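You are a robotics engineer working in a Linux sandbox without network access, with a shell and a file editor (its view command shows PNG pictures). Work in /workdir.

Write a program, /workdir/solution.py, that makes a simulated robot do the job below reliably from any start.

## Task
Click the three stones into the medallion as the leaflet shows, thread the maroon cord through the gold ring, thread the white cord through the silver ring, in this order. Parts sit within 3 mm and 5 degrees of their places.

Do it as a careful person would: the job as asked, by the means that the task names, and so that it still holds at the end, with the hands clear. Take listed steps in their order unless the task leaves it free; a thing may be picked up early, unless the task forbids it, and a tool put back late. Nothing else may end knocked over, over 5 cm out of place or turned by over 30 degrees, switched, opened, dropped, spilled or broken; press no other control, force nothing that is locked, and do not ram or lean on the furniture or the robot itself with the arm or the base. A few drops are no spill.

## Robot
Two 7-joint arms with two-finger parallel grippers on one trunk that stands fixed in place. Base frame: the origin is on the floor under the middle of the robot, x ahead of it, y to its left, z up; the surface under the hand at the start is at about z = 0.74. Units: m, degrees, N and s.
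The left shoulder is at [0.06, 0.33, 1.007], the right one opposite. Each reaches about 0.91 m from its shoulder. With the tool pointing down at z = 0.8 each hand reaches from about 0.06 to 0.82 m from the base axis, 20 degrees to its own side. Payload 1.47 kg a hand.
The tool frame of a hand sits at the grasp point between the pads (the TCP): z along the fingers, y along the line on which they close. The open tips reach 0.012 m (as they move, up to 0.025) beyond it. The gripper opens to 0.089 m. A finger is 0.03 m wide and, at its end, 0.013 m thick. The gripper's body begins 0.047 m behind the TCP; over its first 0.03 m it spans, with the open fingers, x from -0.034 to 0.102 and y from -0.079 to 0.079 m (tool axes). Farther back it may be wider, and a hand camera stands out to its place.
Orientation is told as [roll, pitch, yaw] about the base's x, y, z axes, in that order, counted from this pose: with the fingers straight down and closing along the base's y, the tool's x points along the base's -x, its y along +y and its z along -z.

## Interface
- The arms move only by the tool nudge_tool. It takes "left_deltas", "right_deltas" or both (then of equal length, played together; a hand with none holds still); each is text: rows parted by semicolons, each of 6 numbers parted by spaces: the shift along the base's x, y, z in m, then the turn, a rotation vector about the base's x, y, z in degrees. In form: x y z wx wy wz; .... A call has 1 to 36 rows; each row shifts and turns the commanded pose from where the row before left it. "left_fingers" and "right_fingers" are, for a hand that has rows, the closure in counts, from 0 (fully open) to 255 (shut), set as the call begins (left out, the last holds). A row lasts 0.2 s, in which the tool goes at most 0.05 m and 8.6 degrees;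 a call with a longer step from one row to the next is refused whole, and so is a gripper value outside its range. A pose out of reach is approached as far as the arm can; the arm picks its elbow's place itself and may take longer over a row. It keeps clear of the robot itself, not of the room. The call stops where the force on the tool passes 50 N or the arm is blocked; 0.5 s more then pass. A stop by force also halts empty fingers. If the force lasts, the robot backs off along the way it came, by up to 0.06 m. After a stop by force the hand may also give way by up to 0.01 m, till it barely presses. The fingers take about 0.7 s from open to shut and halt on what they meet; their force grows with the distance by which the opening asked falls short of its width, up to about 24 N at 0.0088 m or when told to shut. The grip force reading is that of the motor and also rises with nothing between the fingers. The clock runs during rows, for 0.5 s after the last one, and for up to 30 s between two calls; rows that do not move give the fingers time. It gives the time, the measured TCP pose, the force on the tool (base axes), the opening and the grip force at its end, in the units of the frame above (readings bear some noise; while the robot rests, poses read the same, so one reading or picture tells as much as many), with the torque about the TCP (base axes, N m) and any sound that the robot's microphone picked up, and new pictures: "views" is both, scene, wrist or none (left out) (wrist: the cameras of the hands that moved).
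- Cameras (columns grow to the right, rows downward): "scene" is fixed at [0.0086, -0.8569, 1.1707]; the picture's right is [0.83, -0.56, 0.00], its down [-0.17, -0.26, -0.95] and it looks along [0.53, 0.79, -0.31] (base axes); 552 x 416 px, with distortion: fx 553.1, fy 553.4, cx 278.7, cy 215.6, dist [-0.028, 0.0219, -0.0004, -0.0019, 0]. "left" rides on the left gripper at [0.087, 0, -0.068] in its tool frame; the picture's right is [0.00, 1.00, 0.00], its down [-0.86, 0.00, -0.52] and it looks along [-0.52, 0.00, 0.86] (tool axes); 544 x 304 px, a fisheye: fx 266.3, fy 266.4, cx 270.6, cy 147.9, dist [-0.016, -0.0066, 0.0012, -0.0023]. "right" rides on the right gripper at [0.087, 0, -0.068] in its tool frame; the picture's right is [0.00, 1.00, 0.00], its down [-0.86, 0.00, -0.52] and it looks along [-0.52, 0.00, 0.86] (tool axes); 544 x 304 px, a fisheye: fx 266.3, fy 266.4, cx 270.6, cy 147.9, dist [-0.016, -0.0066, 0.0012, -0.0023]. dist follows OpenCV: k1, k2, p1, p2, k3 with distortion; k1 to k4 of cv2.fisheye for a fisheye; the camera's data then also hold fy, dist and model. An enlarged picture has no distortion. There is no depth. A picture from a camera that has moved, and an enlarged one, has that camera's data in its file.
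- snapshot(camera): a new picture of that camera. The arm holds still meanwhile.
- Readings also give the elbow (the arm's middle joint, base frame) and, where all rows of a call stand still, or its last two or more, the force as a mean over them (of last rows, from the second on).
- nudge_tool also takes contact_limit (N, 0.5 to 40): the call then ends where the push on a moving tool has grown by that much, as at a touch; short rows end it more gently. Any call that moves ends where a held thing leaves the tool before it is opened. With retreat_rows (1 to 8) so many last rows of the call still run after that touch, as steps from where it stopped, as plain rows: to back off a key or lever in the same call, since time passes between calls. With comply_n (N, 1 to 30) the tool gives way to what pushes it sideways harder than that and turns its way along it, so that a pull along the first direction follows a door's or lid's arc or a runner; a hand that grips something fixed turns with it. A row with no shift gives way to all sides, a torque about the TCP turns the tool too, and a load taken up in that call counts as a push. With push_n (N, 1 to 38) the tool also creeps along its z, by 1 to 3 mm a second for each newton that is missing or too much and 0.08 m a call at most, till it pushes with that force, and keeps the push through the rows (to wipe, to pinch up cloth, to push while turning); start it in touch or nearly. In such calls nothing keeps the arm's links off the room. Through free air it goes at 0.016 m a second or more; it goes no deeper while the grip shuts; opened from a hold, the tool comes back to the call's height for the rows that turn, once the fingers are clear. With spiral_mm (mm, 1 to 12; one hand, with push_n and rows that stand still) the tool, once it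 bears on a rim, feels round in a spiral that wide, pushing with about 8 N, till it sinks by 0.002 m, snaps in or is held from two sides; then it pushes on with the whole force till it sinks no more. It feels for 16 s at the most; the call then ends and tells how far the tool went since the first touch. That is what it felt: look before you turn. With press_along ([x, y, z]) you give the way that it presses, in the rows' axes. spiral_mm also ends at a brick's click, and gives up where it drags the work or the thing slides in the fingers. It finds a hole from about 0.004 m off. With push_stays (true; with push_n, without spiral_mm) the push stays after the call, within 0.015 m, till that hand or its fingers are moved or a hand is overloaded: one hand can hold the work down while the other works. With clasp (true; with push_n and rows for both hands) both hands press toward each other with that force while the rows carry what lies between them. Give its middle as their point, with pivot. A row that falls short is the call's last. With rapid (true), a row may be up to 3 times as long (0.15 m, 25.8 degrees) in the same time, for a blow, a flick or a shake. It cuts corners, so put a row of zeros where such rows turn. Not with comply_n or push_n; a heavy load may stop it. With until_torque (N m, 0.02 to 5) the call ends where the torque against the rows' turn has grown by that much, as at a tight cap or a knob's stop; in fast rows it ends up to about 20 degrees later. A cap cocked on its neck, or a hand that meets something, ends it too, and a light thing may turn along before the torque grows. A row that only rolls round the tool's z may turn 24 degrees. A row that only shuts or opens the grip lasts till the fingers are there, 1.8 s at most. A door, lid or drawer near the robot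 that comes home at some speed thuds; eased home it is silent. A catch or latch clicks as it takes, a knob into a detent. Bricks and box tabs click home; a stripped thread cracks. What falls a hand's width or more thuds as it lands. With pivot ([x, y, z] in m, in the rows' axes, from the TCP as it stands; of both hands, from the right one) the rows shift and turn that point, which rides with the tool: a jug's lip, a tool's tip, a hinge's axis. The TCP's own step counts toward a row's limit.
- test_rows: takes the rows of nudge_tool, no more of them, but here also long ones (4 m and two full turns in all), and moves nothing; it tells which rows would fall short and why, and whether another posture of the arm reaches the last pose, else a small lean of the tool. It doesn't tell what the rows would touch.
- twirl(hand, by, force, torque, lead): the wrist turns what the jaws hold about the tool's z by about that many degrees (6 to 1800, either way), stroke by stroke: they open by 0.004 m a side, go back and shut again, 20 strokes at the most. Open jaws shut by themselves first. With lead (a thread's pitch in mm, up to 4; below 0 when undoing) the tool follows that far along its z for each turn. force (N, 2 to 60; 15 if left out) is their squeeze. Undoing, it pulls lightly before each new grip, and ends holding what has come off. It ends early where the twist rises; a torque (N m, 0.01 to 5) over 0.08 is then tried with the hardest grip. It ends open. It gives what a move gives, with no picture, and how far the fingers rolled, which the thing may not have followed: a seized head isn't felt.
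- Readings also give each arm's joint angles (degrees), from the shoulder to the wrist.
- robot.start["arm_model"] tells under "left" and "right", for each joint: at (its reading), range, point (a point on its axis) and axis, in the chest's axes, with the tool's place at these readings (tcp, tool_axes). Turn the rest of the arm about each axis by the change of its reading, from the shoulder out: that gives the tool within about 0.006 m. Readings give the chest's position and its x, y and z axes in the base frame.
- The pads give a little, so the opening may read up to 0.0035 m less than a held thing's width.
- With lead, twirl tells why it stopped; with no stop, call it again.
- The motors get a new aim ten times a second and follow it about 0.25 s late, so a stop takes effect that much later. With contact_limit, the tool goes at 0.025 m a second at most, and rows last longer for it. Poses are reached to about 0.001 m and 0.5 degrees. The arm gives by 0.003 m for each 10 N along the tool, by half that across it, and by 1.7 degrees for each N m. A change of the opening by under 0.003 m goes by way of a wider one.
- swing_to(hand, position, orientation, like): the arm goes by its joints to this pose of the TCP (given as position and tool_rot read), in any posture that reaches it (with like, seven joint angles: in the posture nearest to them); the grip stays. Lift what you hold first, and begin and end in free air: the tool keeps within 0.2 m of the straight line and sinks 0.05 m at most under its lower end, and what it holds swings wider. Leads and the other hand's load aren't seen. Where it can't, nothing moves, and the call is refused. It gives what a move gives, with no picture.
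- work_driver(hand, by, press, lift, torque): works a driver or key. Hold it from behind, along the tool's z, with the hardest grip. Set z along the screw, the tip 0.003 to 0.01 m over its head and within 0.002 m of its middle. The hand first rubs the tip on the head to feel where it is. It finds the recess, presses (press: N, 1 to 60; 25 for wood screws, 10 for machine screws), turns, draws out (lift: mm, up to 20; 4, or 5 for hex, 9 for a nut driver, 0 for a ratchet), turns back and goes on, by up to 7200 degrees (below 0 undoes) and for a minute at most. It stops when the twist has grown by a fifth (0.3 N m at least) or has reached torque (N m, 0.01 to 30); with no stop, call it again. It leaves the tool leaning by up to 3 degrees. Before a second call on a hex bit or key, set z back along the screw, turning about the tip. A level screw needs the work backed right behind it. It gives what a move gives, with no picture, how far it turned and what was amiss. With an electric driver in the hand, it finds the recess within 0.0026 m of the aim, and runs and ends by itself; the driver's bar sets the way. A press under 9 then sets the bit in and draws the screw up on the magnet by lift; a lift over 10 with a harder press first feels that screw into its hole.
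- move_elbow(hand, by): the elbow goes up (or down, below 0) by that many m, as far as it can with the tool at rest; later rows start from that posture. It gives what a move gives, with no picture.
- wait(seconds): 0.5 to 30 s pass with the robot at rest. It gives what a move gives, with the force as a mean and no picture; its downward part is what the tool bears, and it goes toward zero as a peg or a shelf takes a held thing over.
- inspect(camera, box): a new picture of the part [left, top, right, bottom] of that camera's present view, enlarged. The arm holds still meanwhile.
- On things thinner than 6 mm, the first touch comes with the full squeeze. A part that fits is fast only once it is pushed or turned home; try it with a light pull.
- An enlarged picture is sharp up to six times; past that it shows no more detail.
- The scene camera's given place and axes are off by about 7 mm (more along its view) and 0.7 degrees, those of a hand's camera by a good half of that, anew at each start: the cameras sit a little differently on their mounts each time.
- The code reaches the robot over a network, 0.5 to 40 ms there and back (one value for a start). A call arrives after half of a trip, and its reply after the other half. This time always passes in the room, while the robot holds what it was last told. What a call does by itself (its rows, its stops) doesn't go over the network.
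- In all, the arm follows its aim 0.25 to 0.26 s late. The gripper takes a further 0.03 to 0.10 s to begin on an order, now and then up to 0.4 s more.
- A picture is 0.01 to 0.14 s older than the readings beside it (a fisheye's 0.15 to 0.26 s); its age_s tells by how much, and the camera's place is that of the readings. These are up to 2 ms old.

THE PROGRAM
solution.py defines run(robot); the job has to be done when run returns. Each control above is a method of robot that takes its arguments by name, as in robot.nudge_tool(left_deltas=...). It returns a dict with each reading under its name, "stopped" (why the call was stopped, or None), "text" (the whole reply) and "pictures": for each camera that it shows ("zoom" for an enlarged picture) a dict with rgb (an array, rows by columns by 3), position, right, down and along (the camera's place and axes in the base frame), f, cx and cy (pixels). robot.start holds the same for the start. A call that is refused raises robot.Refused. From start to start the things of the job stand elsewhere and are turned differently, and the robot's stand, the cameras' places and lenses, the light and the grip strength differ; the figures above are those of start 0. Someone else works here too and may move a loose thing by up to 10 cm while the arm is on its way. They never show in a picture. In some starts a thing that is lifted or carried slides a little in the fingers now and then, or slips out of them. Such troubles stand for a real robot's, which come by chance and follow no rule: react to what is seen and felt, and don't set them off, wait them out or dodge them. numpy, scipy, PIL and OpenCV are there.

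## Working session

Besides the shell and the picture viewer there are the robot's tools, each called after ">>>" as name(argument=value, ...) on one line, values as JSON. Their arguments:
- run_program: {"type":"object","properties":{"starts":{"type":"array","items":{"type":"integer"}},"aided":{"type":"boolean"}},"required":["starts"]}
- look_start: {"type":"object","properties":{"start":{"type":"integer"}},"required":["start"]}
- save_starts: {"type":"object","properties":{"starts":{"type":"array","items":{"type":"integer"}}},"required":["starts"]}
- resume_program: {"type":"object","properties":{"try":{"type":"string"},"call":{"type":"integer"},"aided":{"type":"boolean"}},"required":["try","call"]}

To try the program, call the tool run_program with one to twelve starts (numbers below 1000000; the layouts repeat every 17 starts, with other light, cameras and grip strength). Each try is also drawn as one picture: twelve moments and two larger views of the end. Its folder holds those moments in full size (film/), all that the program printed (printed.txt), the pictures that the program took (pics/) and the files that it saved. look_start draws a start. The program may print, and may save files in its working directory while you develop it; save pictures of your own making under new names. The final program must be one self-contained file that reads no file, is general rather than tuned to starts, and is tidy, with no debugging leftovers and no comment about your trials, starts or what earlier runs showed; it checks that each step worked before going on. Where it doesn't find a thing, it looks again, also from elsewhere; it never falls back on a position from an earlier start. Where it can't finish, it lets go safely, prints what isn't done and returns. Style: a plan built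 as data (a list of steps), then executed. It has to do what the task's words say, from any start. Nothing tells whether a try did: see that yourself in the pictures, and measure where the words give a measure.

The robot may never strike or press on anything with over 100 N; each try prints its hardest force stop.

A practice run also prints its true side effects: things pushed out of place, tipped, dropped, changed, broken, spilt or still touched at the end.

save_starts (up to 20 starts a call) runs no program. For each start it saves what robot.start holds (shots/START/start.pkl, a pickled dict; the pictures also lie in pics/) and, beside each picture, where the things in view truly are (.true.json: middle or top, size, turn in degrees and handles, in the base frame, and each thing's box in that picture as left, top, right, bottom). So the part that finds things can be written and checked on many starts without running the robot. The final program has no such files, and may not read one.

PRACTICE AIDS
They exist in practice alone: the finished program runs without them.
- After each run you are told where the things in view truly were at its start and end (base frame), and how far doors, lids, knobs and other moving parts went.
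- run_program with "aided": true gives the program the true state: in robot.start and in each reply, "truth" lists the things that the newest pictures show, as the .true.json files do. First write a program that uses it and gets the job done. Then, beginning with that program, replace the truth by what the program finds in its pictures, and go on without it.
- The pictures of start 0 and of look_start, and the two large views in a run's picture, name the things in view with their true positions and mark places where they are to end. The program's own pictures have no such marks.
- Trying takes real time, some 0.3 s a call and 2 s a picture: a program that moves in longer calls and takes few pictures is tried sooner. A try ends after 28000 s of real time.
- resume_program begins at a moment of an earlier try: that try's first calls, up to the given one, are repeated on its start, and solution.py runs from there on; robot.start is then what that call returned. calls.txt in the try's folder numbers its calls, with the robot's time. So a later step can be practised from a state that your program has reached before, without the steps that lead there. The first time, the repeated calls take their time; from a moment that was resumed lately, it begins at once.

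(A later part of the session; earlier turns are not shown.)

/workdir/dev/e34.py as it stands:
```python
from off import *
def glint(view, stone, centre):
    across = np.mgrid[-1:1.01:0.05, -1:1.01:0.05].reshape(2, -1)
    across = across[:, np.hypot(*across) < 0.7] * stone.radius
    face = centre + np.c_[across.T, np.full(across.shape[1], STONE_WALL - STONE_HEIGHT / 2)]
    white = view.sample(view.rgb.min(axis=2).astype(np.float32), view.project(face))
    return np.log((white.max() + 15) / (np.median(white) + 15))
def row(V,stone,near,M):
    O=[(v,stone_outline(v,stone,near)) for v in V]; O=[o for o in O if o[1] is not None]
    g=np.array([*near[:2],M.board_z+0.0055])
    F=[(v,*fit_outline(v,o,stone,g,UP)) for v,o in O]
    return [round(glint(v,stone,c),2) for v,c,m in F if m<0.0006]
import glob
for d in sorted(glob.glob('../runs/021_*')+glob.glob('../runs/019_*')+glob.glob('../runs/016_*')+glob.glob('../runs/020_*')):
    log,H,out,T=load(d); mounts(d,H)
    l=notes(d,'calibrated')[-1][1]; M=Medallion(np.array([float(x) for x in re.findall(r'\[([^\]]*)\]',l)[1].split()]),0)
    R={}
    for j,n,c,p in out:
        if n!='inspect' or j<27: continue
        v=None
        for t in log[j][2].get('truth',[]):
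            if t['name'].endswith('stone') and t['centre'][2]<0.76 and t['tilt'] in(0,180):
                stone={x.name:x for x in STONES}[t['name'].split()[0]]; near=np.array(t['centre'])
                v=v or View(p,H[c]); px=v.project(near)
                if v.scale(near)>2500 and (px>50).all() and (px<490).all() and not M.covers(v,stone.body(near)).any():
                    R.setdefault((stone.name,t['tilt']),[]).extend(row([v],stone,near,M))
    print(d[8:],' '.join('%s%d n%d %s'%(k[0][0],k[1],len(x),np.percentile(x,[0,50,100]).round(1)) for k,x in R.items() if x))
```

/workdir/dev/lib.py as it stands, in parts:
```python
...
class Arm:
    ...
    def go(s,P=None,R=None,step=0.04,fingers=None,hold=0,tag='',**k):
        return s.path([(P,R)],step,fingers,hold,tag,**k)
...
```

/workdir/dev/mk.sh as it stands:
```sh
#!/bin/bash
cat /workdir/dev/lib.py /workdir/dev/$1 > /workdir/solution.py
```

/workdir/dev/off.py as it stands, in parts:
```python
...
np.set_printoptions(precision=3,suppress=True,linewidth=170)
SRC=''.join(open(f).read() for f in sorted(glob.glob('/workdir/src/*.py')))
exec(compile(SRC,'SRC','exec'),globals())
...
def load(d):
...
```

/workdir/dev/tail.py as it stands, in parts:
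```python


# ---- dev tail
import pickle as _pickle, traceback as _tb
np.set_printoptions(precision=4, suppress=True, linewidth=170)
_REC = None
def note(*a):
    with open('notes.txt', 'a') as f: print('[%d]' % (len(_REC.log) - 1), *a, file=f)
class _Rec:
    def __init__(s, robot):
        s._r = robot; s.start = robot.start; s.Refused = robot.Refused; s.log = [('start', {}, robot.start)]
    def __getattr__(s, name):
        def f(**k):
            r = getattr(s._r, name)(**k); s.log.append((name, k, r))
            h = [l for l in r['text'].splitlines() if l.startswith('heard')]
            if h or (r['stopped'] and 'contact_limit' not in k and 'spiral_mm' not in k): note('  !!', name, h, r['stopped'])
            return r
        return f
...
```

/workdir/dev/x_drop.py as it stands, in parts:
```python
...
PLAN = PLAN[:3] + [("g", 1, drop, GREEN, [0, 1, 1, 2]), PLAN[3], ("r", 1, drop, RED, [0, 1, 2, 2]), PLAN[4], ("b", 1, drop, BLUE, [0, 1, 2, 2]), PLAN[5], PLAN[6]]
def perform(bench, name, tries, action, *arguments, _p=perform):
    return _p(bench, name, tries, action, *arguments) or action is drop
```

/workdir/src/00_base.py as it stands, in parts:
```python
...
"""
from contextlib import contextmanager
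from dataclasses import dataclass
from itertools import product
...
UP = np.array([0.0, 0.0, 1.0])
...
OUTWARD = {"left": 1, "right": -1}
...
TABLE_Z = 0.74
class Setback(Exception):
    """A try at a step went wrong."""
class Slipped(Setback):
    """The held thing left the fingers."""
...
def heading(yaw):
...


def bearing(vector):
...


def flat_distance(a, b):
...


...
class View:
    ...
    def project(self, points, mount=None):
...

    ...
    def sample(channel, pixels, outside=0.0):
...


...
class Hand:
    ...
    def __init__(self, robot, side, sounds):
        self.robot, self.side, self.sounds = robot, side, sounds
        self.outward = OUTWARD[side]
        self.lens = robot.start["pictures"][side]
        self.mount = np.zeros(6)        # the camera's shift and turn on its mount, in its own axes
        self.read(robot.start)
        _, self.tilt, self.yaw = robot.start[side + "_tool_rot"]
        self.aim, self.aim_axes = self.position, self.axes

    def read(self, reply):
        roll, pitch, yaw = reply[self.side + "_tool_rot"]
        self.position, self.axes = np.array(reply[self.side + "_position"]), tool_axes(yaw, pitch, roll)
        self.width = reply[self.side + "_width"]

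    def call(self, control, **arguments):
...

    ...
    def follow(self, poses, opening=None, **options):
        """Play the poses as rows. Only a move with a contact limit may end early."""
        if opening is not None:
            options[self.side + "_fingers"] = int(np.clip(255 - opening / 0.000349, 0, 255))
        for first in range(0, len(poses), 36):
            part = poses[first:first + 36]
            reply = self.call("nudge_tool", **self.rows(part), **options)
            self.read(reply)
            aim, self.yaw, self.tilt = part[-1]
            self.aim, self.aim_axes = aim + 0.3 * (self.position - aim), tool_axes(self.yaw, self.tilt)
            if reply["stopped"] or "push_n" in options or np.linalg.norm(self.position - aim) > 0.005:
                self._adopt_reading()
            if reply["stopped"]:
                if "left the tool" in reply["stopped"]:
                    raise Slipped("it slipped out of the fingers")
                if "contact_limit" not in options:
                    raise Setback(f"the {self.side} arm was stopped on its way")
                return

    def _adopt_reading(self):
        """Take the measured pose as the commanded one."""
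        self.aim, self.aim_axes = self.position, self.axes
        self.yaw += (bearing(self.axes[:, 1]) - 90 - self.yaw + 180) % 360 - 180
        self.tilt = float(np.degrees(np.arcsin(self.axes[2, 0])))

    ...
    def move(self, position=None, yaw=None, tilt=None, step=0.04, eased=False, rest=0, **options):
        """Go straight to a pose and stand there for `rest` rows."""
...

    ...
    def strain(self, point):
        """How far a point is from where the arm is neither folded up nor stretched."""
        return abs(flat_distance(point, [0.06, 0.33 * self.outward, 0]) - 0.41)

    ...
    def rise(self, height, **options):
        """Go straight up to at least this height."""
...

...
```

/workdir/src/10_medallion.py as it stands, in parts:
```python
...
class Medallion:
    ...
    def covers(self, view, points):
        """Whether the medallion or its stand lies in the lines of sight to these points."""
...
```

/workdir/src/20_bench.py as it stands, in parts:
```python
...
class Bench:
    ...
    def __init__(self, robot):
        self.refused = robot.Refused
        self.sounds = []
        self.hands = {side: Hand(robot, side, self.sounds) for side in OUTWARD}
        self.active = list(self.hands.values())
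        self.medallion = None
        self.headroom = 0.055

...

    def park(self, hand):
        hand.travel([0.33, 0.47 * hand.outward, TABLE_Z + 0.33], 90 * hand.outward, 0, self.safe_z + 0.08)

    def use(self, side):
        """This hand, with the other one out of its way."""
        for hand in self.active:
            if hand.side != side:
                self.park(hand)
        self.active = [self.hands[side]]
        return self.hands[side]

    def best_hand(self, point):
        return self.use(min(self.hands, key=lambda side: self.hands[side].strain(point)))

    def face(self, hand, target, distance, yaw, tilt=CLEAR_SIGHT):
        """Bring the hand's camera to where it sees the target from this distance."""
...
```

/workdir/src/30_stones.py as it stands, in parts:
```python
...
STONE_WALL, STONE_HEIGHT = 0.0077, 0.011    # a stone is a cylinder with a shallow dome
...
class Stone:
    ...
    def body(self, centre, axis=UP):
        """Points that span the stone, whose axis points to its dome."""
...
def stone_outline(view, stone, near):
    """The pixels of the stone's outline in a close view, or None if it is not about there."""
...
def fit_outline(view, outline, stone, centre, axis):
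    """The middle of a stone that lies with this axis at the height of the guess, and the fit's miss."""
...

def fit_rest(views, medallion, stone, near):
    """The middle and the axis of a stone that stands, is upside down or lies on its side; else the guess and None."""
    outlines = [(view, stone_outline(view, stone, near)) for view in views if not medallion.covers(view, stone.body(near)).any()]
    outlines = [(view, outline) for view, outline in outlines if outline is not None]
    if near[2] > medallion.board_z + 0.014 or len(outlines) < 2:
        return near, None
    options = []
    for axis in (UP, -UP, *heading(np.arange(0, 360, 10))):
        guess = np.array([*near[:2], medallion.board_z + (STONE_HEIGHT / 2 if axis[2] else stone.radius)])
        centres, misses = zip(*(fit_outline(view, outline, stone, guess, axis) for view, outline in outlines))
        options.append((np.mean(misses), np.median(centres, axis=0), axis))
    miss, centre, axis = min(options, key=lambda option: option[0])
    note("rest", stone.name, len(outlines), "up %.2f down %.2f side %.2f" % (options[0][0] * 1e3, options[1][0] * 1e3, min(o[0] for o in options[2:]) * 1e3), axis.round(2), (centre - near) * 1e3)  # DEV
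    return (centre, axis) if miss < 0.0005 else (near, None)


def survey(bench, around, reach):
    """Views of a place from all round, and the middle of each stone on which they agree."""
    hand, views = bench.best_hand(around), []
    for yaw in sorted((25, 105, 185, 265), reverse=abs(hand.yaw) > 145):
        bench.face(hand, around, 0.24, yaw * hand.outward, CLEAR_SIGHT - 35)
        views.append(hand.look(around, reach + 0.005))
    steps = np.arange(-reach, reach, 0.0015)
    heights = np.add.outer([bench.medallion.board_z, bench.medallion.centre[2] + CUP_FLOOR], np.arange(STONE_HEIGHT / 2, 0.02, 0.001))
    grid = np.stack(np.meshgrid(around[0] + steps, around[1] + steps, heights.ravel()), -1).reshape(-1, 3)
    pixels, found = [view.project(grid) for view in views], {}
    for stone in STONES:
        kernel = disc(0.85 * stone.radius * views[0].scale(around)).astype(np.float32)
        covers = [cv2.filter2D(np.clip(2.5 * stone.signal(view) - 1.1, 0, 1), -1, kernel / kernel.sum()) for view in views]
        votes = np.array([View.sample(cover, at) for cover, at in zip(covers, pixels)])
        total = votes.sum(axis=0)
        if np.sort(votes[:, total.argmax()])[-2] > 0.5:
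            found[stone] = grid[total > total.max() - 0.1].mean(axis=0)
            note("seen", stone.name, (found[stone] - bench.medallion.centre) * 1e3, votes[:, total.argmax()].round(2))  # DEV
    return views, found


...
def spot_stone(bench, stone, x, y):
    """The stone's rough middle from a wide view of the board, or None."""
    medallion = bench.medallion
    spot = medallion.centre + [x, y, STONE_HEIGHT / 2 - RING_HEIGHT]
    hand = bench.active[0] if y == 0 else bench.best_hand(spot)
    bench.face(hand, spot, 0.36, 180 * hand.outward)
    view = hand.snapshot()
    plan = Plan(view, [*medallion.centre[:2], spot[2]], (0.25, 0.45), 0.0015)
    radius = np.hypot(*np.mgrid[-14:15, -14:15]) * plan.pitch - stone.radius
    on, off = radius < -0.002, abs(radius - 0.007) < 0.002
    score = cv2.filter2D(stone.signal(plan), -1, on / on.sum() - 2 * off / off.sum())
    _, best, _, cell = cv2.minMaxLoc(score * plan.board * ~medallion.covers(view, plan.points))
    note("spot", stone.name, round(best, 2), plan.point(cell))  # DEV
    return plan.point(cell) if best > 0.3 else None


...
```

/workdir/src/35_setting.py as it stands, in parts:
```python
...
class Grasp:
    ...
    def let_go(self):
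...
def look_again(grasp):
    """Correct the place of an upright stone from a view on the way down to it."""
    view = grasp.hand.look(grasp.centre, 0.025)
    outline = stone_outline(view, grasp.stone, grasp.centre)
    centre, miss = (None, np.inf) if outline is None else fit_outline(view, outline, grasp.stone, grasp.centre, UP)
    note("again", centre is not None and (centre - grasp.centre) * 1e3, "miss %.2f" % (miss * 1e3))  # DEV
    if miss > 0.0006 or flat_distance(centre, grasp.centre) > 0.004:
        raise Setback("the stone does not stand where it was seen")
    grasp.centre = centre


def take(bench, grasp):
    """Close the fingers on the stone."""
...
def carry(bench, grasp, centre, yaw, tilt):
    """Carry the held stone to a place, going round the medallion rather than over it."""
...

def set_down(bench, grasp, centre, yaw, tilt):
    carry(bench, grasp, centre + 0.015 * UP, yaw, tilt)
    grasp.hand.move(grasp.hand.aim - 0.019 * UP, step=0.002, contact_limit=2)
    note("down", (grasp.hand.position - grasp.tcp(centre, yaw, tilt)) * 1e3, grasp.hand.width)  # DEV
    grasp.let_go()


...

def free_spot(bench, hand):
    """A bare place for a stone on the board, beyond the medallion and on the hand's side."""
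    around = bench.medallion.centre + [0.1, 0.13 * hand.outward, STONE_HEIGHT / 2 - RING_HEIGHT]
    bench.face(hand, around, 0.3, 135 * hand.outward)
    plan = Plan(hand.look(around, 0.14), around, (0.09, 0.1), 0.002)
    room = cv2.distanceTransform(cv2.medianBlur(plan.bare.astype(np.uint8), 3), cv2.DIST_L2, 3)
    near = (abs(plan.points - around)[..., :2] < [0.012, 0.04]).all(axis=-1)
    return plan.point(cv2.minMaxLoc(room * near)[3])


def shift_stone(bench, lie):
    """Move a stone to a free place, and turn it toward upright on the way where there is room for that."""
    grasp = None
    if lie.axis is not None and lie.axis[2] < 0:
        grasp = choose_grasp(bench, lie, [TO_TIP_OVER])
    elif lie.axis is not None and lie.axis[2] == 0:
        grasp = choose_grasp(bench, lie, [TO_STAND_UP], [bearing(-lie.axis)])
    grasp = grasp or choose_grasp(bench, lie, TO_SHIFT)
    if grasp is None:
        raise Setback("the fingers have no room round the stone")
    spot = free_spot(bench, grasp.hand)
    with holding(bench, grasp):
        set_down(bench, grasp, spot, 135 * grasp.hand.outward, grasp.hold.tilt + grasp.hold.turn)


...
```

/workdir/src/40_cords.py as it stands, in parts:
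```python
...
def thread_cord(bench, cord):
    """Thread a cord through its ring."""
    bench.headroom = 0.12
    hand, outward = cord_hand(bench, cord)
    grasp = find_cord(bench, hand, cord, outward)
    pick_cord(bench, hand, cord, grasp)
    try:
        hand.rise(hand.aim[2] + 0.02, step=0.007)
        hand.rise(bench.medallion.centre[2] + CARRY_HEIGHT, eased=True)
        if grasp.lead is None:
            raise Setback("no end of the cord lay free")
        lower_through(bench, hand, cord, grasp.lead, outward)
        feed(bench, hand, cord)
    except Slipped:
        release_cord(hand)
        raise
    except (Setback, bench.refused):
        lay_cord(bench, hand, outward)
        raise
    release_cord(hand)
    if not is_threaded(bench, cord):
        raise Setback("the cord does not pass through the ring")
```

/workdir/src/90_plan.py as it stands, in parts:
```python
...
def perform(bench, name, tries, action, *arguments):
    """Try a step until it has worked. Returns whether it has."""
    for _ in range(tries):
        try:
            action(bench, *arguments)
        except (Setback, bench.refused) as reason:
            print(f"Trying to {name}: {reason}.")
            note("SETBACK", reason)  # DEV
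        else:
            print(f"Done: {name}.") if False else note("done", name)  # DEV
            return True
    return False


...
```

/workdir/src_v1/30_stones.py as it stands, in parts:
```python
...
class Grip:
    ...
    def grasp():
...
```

```bash
cd /workdir && cut -c1-150 runs/022_start55/notes.txt | grep -v "chest"
```

```text
[2] swing right t 7.0 [ 0.38 -0.05  1.05] [0.1, 0.0, -130.0] [ 44 -11  -3 115  -1  76  -8] 
[2] right_elbow: [0.0574, -0.3329, 1.3042] None
[3]  face right t 12.3 [0.244 0.086 0.918] [-0.1, -16.9, 94.9] [ 45  -8  18 139  19  36 134] 
[4]  face right t 16.1 [0.275 0.118 0.918] [-0.2, -17.1, 174.9] [ 43  14  16 108  13  66  58] 
[5]  face right t 19.8 [0.249 0.154 0.918] [-0.2, -17.0, -105.0] [ 49  28  26  88 -12  84   2] 
[6]  face right t 23.5 [0.209 0.134 0.918] [-0.3, -17.0, -25.2] [ 43  12  38 113 -26  65 -61] 
[8]  face right t 32.6 [0.242 0.086 0.918] [0.2, -17.0, 94.8] [ 39  -9  24 139  21  36 133] 
[9] swing right t 36.1 [ 0.38  -0.051  1.05 ] [-0.3, 0.1, -129.9] [ 41 -11   0 115   0  76  -9] 
[9] right_elbow: [0.0575, -0.3325, 1.3063] None
[10]  face right t 41.4 [ 0.244 -0.234  0.918] [0.2, -17.2, 95.0] [ 11 -62  -1 171  17  70  89] 
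[11]  face right t 45.1 [ 0.275 -0.204  0.917] [0.3, -16.9, 174.9] [ 34 -29 -10 151   4  73  29] 
[12]  face right t 48.9 [ 0.248 -0.168  0.918] [0.3, -17.1, -105.3] [ 53 -29  -5 150 -10  74 -21] 
[13]  face right t 52.6 [ 0.208 -0.185  0.918] [0.4, -17.0, -25.1] [ 72 -62  -8 170 -26  74 -80] 
[15]  face right t 61.6 [ 0.242 -0.234  0.916] [0.4, -16.9, 94.8] [  7 -62   3 171  20  72  87] 
[16] swing right t 64.2 [ 0.38 -0.05  1.05] [0.1, -0.1, -129.8] [ 38 -10   3 114   0  76  -9] 
[16] right_elbow: [0.0569, -0.3287, 1.3049] None
[17]  face right t 69.5 [0.422 0.016 0.947] [-0.1, -17.0, 94.8] [ 34   1   5 123  19  48 112] 
[18]  face right t 73.3 [0.453 0.046 0.947] [-0.1, -17.0, 174.6] [33 25  7 86  9 81 43] 
[19]  face right t 77.0 [0.428 0.083 0.948] [0.1, -17.0, -105.4] [ 39  32  18  76 -15  90 -17] 
[20]  face right t 80.7 [0.388 0.065 0.947] [-0.2, -17.1, -25.5] [ 30   9  29 112 -25  61 -84] 
[22]  face right t 89.8 [0.422 0.017 0.947] [0.0, -16.9, 94.4] [ 33   1   6 123  19  48 113] 
[23] swing right t 92.9 [ 0.38 -0.05  1.05] [0.3, 0.0, -130.1] [ 40 -10   1 114   0  76  -9] 
[23] right_elbow: [0.0599, -0.3275, 1.3053] None
[24]  tilt right t 95.0 [ 0.52  -0.1    0.899] [-0.2, 0.0, -99.8] [ 32  13  -6 113   2  55 -55] 
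[25]  tilt right t 96.9 [ 0.52  -0.101  0.9  ] [-0.1, 29.8, -100.2] [ 21   6  -2 127  43  40 -93] 
[26]  tilt right t 99.1 [ 0.519 -0.1    0.9  ] [0.1, 65.2, -99.5] [  10   12   -4  131   87   62 -139] 
[27]  tilt right t 100.6 [ 0.52 -0.1   0.81] [0.3, 65.2, -99.2] [  10   26   -5  128   94   63 -151] 
[28]  tilt right t 105.0 [0.4   0.    1.001] [-0.2, 18.2, -179.8] [-27 -29  68 125  19  53  32] 
[29] park right t 108.9 [ 0.329 -0.47   1.071] [-0.4, 0.0, -90.0] [  -5  -36  -16  130   -9   85 -107] 
[31] swing left t 112.4 [0.379 0.05  1.05 ] [-0.1, -0.2, 129.8] [ 42 -10  -1 114   0  76  -9] 
[31] right_elbow: [-0.0729, -0.3318, 1.2756] None
[32]  face left t 117.7 [ 0.243 -0.084  0.916] [-0.1, -16.8, -94.7] [ 42  -9  21 139  20  36 134] 
[33]  face left t 121.5 [ 0.274 -0.115  0.918] [0.2, -16.8, -174.7] [ 41  13  18 109  12  66  59] 
[34]  face left t 125.2 [ 0.249 -0.152  0.918] [0.2, -16.9, 105.4] [ 47  28  28  89 -13  83   3] 
[35]  face left t 128.9 [ 0.208 -0.134  0.918] [0.2, -16.8, 25.4] [ 41  12  40 114 -27  65 -60] 
[37]  face left t 138.0 [ 0.242 -0.086  0.917] [0.0, -16.7, -94.4] [ 38  -9  26 139  21  36 134] 
[38] swing left t 141.5 [0.38 0.05 1.05] [0.0, -0.1, 129.8] [ 40 -10   1 115   0  76  -9] 
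[38] right_elbow: [-0.0729, -0.3318, 1.2756] None
[39]  face left t 146.8 [0.244 0.234 0.918] [-0.3, -17.1, -94.7] [ 10 -61  -1 170  17  70  89] 
[40]  face left t 150.5 [0.275 0.204 0.918] [-0.1, -16.9, -174.6] [ 33 -29  -9 151   4  73  29] 
[41]  face left t 154.2 [0.249 0.167 0.918] [0.1, -16.9, 105.4] [ 52 -28  -4 150 -10  74 -22] 
[42]  face left t 158.0 [0.209 0.185 0.917] [-0.2, -16.8, 25.5] [ 72 -61  -9 170 -26  74 -79] 
[44]  face left t 167.0 [0.242 0.234 0.917] [-0.1, -16.9, -94.4] [  6 -62   3 171  21  72  87] 
[45] swing left t 169.6 [0.38 0.05 1.05] [-0.1, 0.1, 129.9] [ 38 -11   3 115   1  76  -9] 
[45] right_elbow: [-0.0706, -0.3335, 1.2731] None
[46]  face left t 175.0 [ 0.424 -0.016  0.947] [0.0, -17.1, -95.0] [ 34   1   5 122  19  48 112] 
[47]  face left t 178.7 [ 0.455 -0.046  0.947] [0.1, -17.2, -174.7] [33 26  7 85  9 82 43] 
[48]  face left t 182.4 [ 0.43  -0.083  0.947] [0.3, -17.2, 105.1] [ 39  32  18  75 -15  90 -18] 
[49]  face left t 186.2 [ 0.389 -0.065  0.948] [0.2, -17.1, 25.4] [ 30   9  29 112 -24  61 -84] 
[51]  face left t 195.2 [ 0.423 -0.016  0.948] [0.0, -17.3, -94.7] [ 33   1   6 123  19  48 112] 
[52] swing left t 198.3 [0.38 0.05 1.05] [0.1, 0.1, 130.1] [ 40 -11   1 115   0  76  -9] 
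[52] right_elbow: [-0.0706, -0.3335, 1.2731] None
[53]  tilt left t 200.4 [0.52 0.1  0.9 ] [0.1, -0.2, 99.7] [ 32  13  -6 113   1  55 -55] 
[54]  tilt left t 202.3 [0.521 0.1   0.9  ] [-0.3, 29.8, 99.6] [ 21   6  -2 127  43  40 -93] 
[55]  tilt left t 204.5 [0.52  0.101 0.9  ] [-0.4, 64.6, 99.6] [  10   11   -4  132   87   61 -138] 
[56]  tilt left t 206.0 [0.521 0.1   0.811] [-0.5, 64.7, 99.5] [  11   25   -5  128   94   62 -151] 
[57]  tilt left t 210.4 [ 0.4   -0.001  1.   ] [-0.3, 17.9, 179.7] [-28 -29  69 124  19  54  32] 
[58] park left t 214.3 [0.33  0.47  1.071] [0.0, 0.2, 89.7] [  -5  -36  -16  130   -9   85 -108] 
```

```bash
cd /workdir && cat > dev/ed.py <<'EOF'
def sub(f,a,b,n=1):
    f='/workdir/src/'+f; s=open(f).read(); assert s.count(a)>=1,(f,a); open(f,'w').write(s.replace(a,b) if n==0 else s.replace(a,b,n))
def between(f,a,b,new):
    f='/workdir/src/'+f; s=open(f).read(); i=s.index(a); j=s.index(b,i) if b else len(s); open(f,'w').write(s[:i]+new+s[j:])
B,M,N,S,T,C,P='00_base.py','10_medallion.py','20_bench.py','30_stones.py','35_setting.py','40_cords.py','90_plan.py'
EOF
cd dev && python - <<'EOF'
from ed import *
sub(B,"from contextlib import contextmanager\n","from contextlib import contextmanager, suppress\n")
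sub(B,'''        self.outward = OUTWARD[side]
''','''        self.outward = OUTWARD[side]
        self.shoulder = np.array([0.06, 0.33 * self.outward, 1.007])
''')
sub(B,"flat_distance(point, [0.06, 0.33 * self.outward, 0]) - 0.41","flat_distance(point, self.shoulder) - 0.41")
sub(B,'''        self.width = reply[self.side + "_width"]
''','''        self.width, joints = reply[self.side + "_width"], reply[self.side + "_joint angles"]
        self.fell_short = self.side + " hand out of reach" in reply["text"]
        self.twisted = self.fell_short or abs(joints[2]) > 50 or joints[5] < 0
''')
between(B,'''            if reply["stopped"] or "push_n"''','''    def _adopt_reading''','''            if reply["stopped"] or self.fell_short or "push_n" in options:
                self._adopt_reading()
            if "left the tool" in (reply["stopped"] or ""):
                raise Slipped("it slipped out of the fingers")
            if self.fell_short or (reply["stopped"] and "contact_limit" not in options):
                raise Setback(f"the {self.side} arm did not get all the way")
            if reply["stopped"]:
                return

    def swing(self, position, yaw):
        """Rise, and go by the joints to a pose with the fingers down and the arm in an upright plane."""
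        with suppress(Setback):
            self.rise(position[2] - 0.03)
        inward = -self.outward * bearing(position - self.shoulder)
        like = [inward, 0, 0, 110, 0, 75, yaw * self.outward + inward - 180]
        reply = self.call("swing_to", hand=self.side, position=list(position), orientation=[0, 0, yaw], like=like)
        self.read(reply)
        self.yaw = yaw
        self._adopt_reading()
        if reply["stopped"]:
            raise Setback(f"the {self.side} arm was stopped on its way")

''')
between(N,"    def park(self","    def best_hand",'''    def park(self, hand):
        hand.swing([0.33, 0.47 * hand.outward, TABLE_Z + 0.33], 90 * hand.outward)

    def use(self, side):
        """This hand, in an easy posture and with the other one out of its way."""
        hand = self.hands[side]
        for other in self.active:
            if other is not hand:
                self.park(other)
        if self.active != [hand] or hand.twisted:
            self.active = [hand]
            hand.swing([0.38, 0.05 * hand.outward, TABLE_Z + 0.31], 110 * hand.outward)
        return hand

''')
sub(S,"hand = bench.active[0] if y == 0 else","hand = bench.use(bench.active[0].side) if y == 0 else")
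between(S,"def fit_rest(","def survey(",'''def glint(view, stone, centre):
    """How strongly a light is mirrored in a standing stone's top. Its dome glints, its flat foot does not."""
    top = [(x, y, STONE_WALL - STONE_HEIGHT / 2) for x, y in product(np.linspace(-0.7, 0.7, 29) * stone.radius, repeat=2)
           if np.hypot(x, y) < 0.7 * stone.radius]
    white = view.sample(view.rgb.min(axis=2) + 15.0, view.project(centre + top))
    return np.log(white.max() / np.median(white))


def fit_rest(views, medallion, stone, near):
    """The middle and the axis of a stone that stands, is upside down or lies on its side; else the guess and None."""
    outlines = {view: stone_outline(view, stone, near) for view in views if not medallion.covers(view, stone.body(near)).any()}
    views = [view for view, outline in outlines.items() if outline is not None]
    if near[2] > medallion.board_z + 0.014 or len(views) < 2:
        return near, None

    def fit(axis):
        guess = np.array([*near[:2], medallion.board_z + (STONE_HEIGHT / 2 if axis[2] else stone.radius)])
        centres, misses = zip(*(fit_outline(view, outlines[view], stone, guess, axis) for view in views))
        return np.median(misses), centres, axis

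    miss, centres, axis = min(map(fit, (UP, *heading(np.arange(0, 360, 10)))), key=lambda option: option[0])
    note("rest", stone.name, len(views), "up %.2f best %.2f" % (fit(UP)[0] * 1e3, miss * 1e3), axis.round(2), np.round([glint(view, stone, centre) for view, centre in zip(views, centres)], 1))  # DEV
    if axis[2] and np.mean([glint(view, stone, centre) for view, centre in zip(views, centres)]) < 0.5:
        miss, centres, axis = fit(-UP)
    return (np.median(centres, axis=0), axis) if miss < 0.0005 else (near, None)


''')
sub(T,"flat_distance(centre, grasp.centre) > 0.004","flat_distance(centre, grasp.centre) > 0.007")
between(T,"def set_down(","def free_spot(",'''def put_down(bench, grasp):
    """Lower the held stone until it or a finger touches, and let go."""
    hand = grasp.hand
    drop = (hand.position + hand.axes @ grasp.offset)[2] - bench.medallion.board_z - 0.001
    hand.move(hand.aim - drop * UP, step=0.002, contact_limit=2)
    note("down", ((hand.position + hand.axes @ grasp.offset)[2] - bench.medallion.board_z) * 1e3, hand.width)  # DEV
    grasp.let_go()


@contextmanager
def holding(bench, grasp):
    """Take a stone, and put it back if what is done with it goes wrong."""
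    take(bench, grasp)
    try:
        yield
    except bench.mishaps:
        if grasp.holds:
            with suppress(*bench.mishaps):
                carry(bench, grasp, grasp.centre + 0.015 * UP, grasp.yaw, grasp.hold.tilt)
        if grasp.holds:
            put_down(bench, grasp)
        raise


''')
sub(T,"        set_down(bench, grasp, spot, 135 * grasp.hand.outward, grasp.hold.tilt + grasp.hold.turn)\n","""        carry(bench, grasp, spot + 0.018 * UP, 105 * grasp.hand.outward, grasp.hold.tilt + grasp.hold.turn)
        put_down(bench, grasp)
""")
sub(T,"bench.face(hand, around, 0.3, 135 * hand.outward)","bench.face(hand, around, 0.3, 105 * hand.outward)")
sub(N,"        self.refused = robot.Refused\n","        self.mishaps = (Setback, robot.Refused)\n")
sub(C,"except (Setback, bench.refused):","except bench.mishaps:")
sub(P,"except (Setback, bench.refused) as","except bench.mishaps as")
EOF
python - <<'EOF'
import pickle
l=pickle.load(open('/workdir/runs/022_start55/log.pkl','rb')); print('text' in l[0][2], 'left_joint angles' in l[0][2])
EOF
cd .. && sed -i "s/if h or (r\['stopped'\]/if h or 'out of reach' in r['text'] or (r['stopped']/; s/note('  !!', name, h, r\['stopped'\])/note('  !!', name, h, r['stopped'], [l for l in r['text'].splitlines() if 'out of reach' in l])/" dev/tail.py && sed -i 's/^def perform(bench, name, tries, action, \*arguments, _p=perform):/&\n    tries = min(tries, 3)/' dev/x_drop.py && ./mk.sh dev dev/x_drop.py
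```

```text
True True
1372 solution.py
```

>>> run_program(starts=[49,56,57,58], aided=true)

```text
start 49: the program ran to its end; ended at 396 s after 195 calls; force stops 0; side effects: nk red on the floor; picture: runs/023_start49/film.png
truly, at the start (base frame, m): green stone middle [0.388, 0.076, 0.757], turned 7.0 degrees; red stone middle [0.387, 0.033, 0.757], turned 5.0 degrees; blue stone middle [0.354, 0.022, 0.757], turned -60.0 degrees; maroon cord middle [0.444, 0.244, 0.753]; gold ring top [0.445, 0.044, 0.821], turned 0.0 degrees; white cord middle [0.444, -0.232, 0.753]; silver ring top [0.445, -0.034, 0.821], turned -180.0 degrees; gold medallion middle [0.445, 0.005, 0.821], turned -90.0 degrees; yellow work board middle [0.435, 0.005, 0.778], turned -90.0 degrees; blue rope middle [0.648, 0.175, 0.747]; blue rope brass end middle [0.648, 0.288, 0.748], turned -1.0 degrees; red rope brass end middle [0.678, 0.208, 0.748], turned -1.0 degrees; blue rope brass end middle [0.648, 0.062, 0.748], turned 178.0 degrees
truly, at the end (base frame, m): green stone middle [0.445, 0.005, 0.82], turned -103.0 degrees; blue stone middle [0.354, 0.022, 0.757], turned -60.0 degrees; maroon cord middle [0.444, 0.244, 0.753]; gold ring top [0.445, 0.044, 0.821], turned 0.0 degrees; white cord middle [0.444, -0.232, 0.753]; silver ring top [0.445, -0.034, 0.821], turned -180.0 degrees; blue napkin middle [0.382, -0.617, 0.754]; red tea towel middle [0.591, -0.604, 0.756]
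Trying to click in the red stone: the red stone was not found.
Trying to click in the red stone: the red stone was not found.
Trying to click in the red stone: the red stone was not found.
Not done: click in the red stone; b; click in the blue stone; check the stones.

start 56: the program ran to its end; ended at 810 s after 398 calls; force stops 0; side effects: none; picture: runs/023_start56/film.png
truly, at the start (base frame, m): green stone middle [0.354, 0.213, 0.757], turned 142.0 degrees; red stone middle [0.302, 0.042, 0.757], turned 145.0 degrees; blue stone middle [0.359, -0.116, 0.757], turned 98.0 degrees; maroon cord middle [0.394, 0.244, 0.753]; gold ring top [0.395, 0.044, 0.821], turned 0.0 degrees; white cord middle [0.394, -0.232, 0.753]; silver ring top [0.395, -0.034, 0.821], turned -180.0 degrees; gold medallion middle [0.395, 0.005, 0.821], turned -90.0 degrees; yellow work board middle [0.385, 0.005, 0.778], turned -90.0 degrees
truly, at the end (base frame, m): green stone middle [0.395, 0.006, 0.82], turned 163.0 degrees; red stone middle [0.375, 0.009, 0.82], turned 37.0 degrees; blue stone middle [0.415, 0.003, 0.82], turned -165.0 degrees; maroon cord middle [0.394, 0.244, 0.753]; gold ring top [0.401, 0.044, 0.821], turned -8.0 degrees; white cord middle [0.394, -0.232, 0.753]; silver ring top [0.39, -0.032, 0.821], turned 172.0 degrees; blue napkin middle [0.332, -0.617, 0.754]; red tea towel middle [0.542, -0.604, 0.756]; yellow rope brass end middle [0.598, -0.323, 0.748], turned 178.0 degrees

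start 57: the program ran to its end; ended at 608 s after 299 calls; force stops 0; side effects: none; picture: runs/023_start57/film.png
truly, at the start (base frame, m): green stone middle [0.35, 0.093, 0.757], turned 139.0 degrees; red stone middle [0.402, 0.024, 0.757], turned -99.0 degrees; blue stone middle [0.316, -0.194, 0.757], turned -174.0 degrees; maroon cord middle [0.444, 0.194, 0.753]; gold ring top [0.445, -0.006, 0.821], turned 0.0 degrees; white cord middle [0.444, -0.282, 0.753]; silver ring top [0.445, -0.084, 0.821], turned -180.0 degrees; gold medallion middle [0.445, -0.045, 0.821], turned -90.0 degrees; yellow work board middle [0.435, -0.045, 0.778], turned -90.0 degrees
truly, at the end (base frame, m): green stone middle [0.446, -0.045, 0.82], turned 168.0 degrees; red stone middle [0.426, -0.045, 0.82], turned -29.0 degrees; blue stone middle [0.466, -0.045, 0.82], turned 133.0 degrees; maroon cord middle [0.444, 0.194, 0.753]; gold ring top [0.445, -0.006, 0.821], turned 1.0 degrees; white cord middle [0.444, -0.282, 0.753]; silver ring top [0.446, -0.084, 0.821], turned -179.0 degrees; blue napkin middle [0.382, -0.667, 0.754]; red tea towel middle [0.591, -0.654, 0.756]

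start 58: the program ran to its end; ended at 785 s after 388 calls; force stops 0; side effects: none; picture: runs/023_start58/film.png
truly, at the start (base frame, m): green stone middle [0.29, 0.051, 0.757], turned -59.0 degrees; red stone middle [0.294, -0.001, 0.757], turned -86.0 degrees; blue stone middle [0.313, -0.149, 0.757], turned -122.0 degrees; maroon cord middle [0.444, 0.244, 0.753]; gold ring top [0.445, 0.044, 0.821], turned 0.0 degrees; white cord middle [0.444, -0.232, 0.753]; silver ring top [0.445, -0.034, 0.821], turned -180.0 degrees; gold medallion middle [0.445, 0.005, 0.821], turned -90.0 degrees; yellow work board middle [0.435, 0.005, 0.778], turned -90.0 degrees; yellow rope middle [0.648, -0.165, 0.747]; red rope brass end middle [0.678, -0.198, 0.748], turned 178.0 degrees; yellow rope brass end middle [0.648, -0.323, 0.748], turned 178.0 degrees; yellow rope brass end middle [0.648, -0.007, 0.748], turned -1.0 degrees
truly, at the end (base frame, m): green stone middle [0.445, 0.005, 0.82], turned 63.0 degrees; red stone middle [0.425, 0.006, 0.82], turned 125.0 degrees; blue stone middle [0.465, 0.004, 0.82], turned -62.0 degrees; maroon cord middle [0.444, 0.244, 0.753]; gold ring top [0.447, 0.044, 0.821], turned -2.0 degrees; white cord middle [0.444, -0.232, 0.753]; silver ring top [0.443, -0.033, 0.821], turned 178.0 degrees; blue napkin middle [0.382, -0.617, 0.754]; red tea towel middle [0.592, -0.604, 0.756]
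```

```bash
cd /workdir && ls runs | tail -30 && wc -l src/*.py && cat mk.sh && cat dev/sum.sh
```

```text
016_start45
016_start46
017_start36
017_start43
018_start36
018_start43
018_start44
019_start34
019_start35
019_start37
019_start39
019_start41
019_start42
019_start46
019_start47
020_start48
020_start49
020_start50
020_start52
020_start54
020_start55
021_start49
021_start56
021_start57
021_start58
022_start55
023_start49
023_start56
023_start57
023_start58
  327 src/00_base.py
  151 src/10_medallion.py
   88 src/20_bench.py
  182 src/30_stones.py
  261 src/35_setting.py
  267 src/40_cords.py
   43 src/90_plan.py
 1319 total
#!/bin/bash
# mk.sh dev [extra]  -> solution.py with logging;  mk.sh final -> clean solution.py
cd /workdir
if [ "$1" = final ]; then cat src/*.py | grep -v '# DEV$' > solution.py; else cat src/*.py $2 dev/tail.py > solution.py; fi
python -m py_compile solution.py && wc -l solution.py
#!/bin/bash
for d in "$@"; do echo "== $d"; grep -v "spot\|calibrated\|upright" $d/notes.txt | grep -v "!! nudge_tool \['heard: snap'\]" | sed 's/stopped in row \([0-9]*\) ([a-z]* hand): \(.\{0,40\}\).*/r\1 \2/; s/the force on the tool changed by as much/touch/; s/\(\.[0-9][0-9][0-9][0-9]\)[0-9]*/\1/g' | cut -c1-150; done
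```

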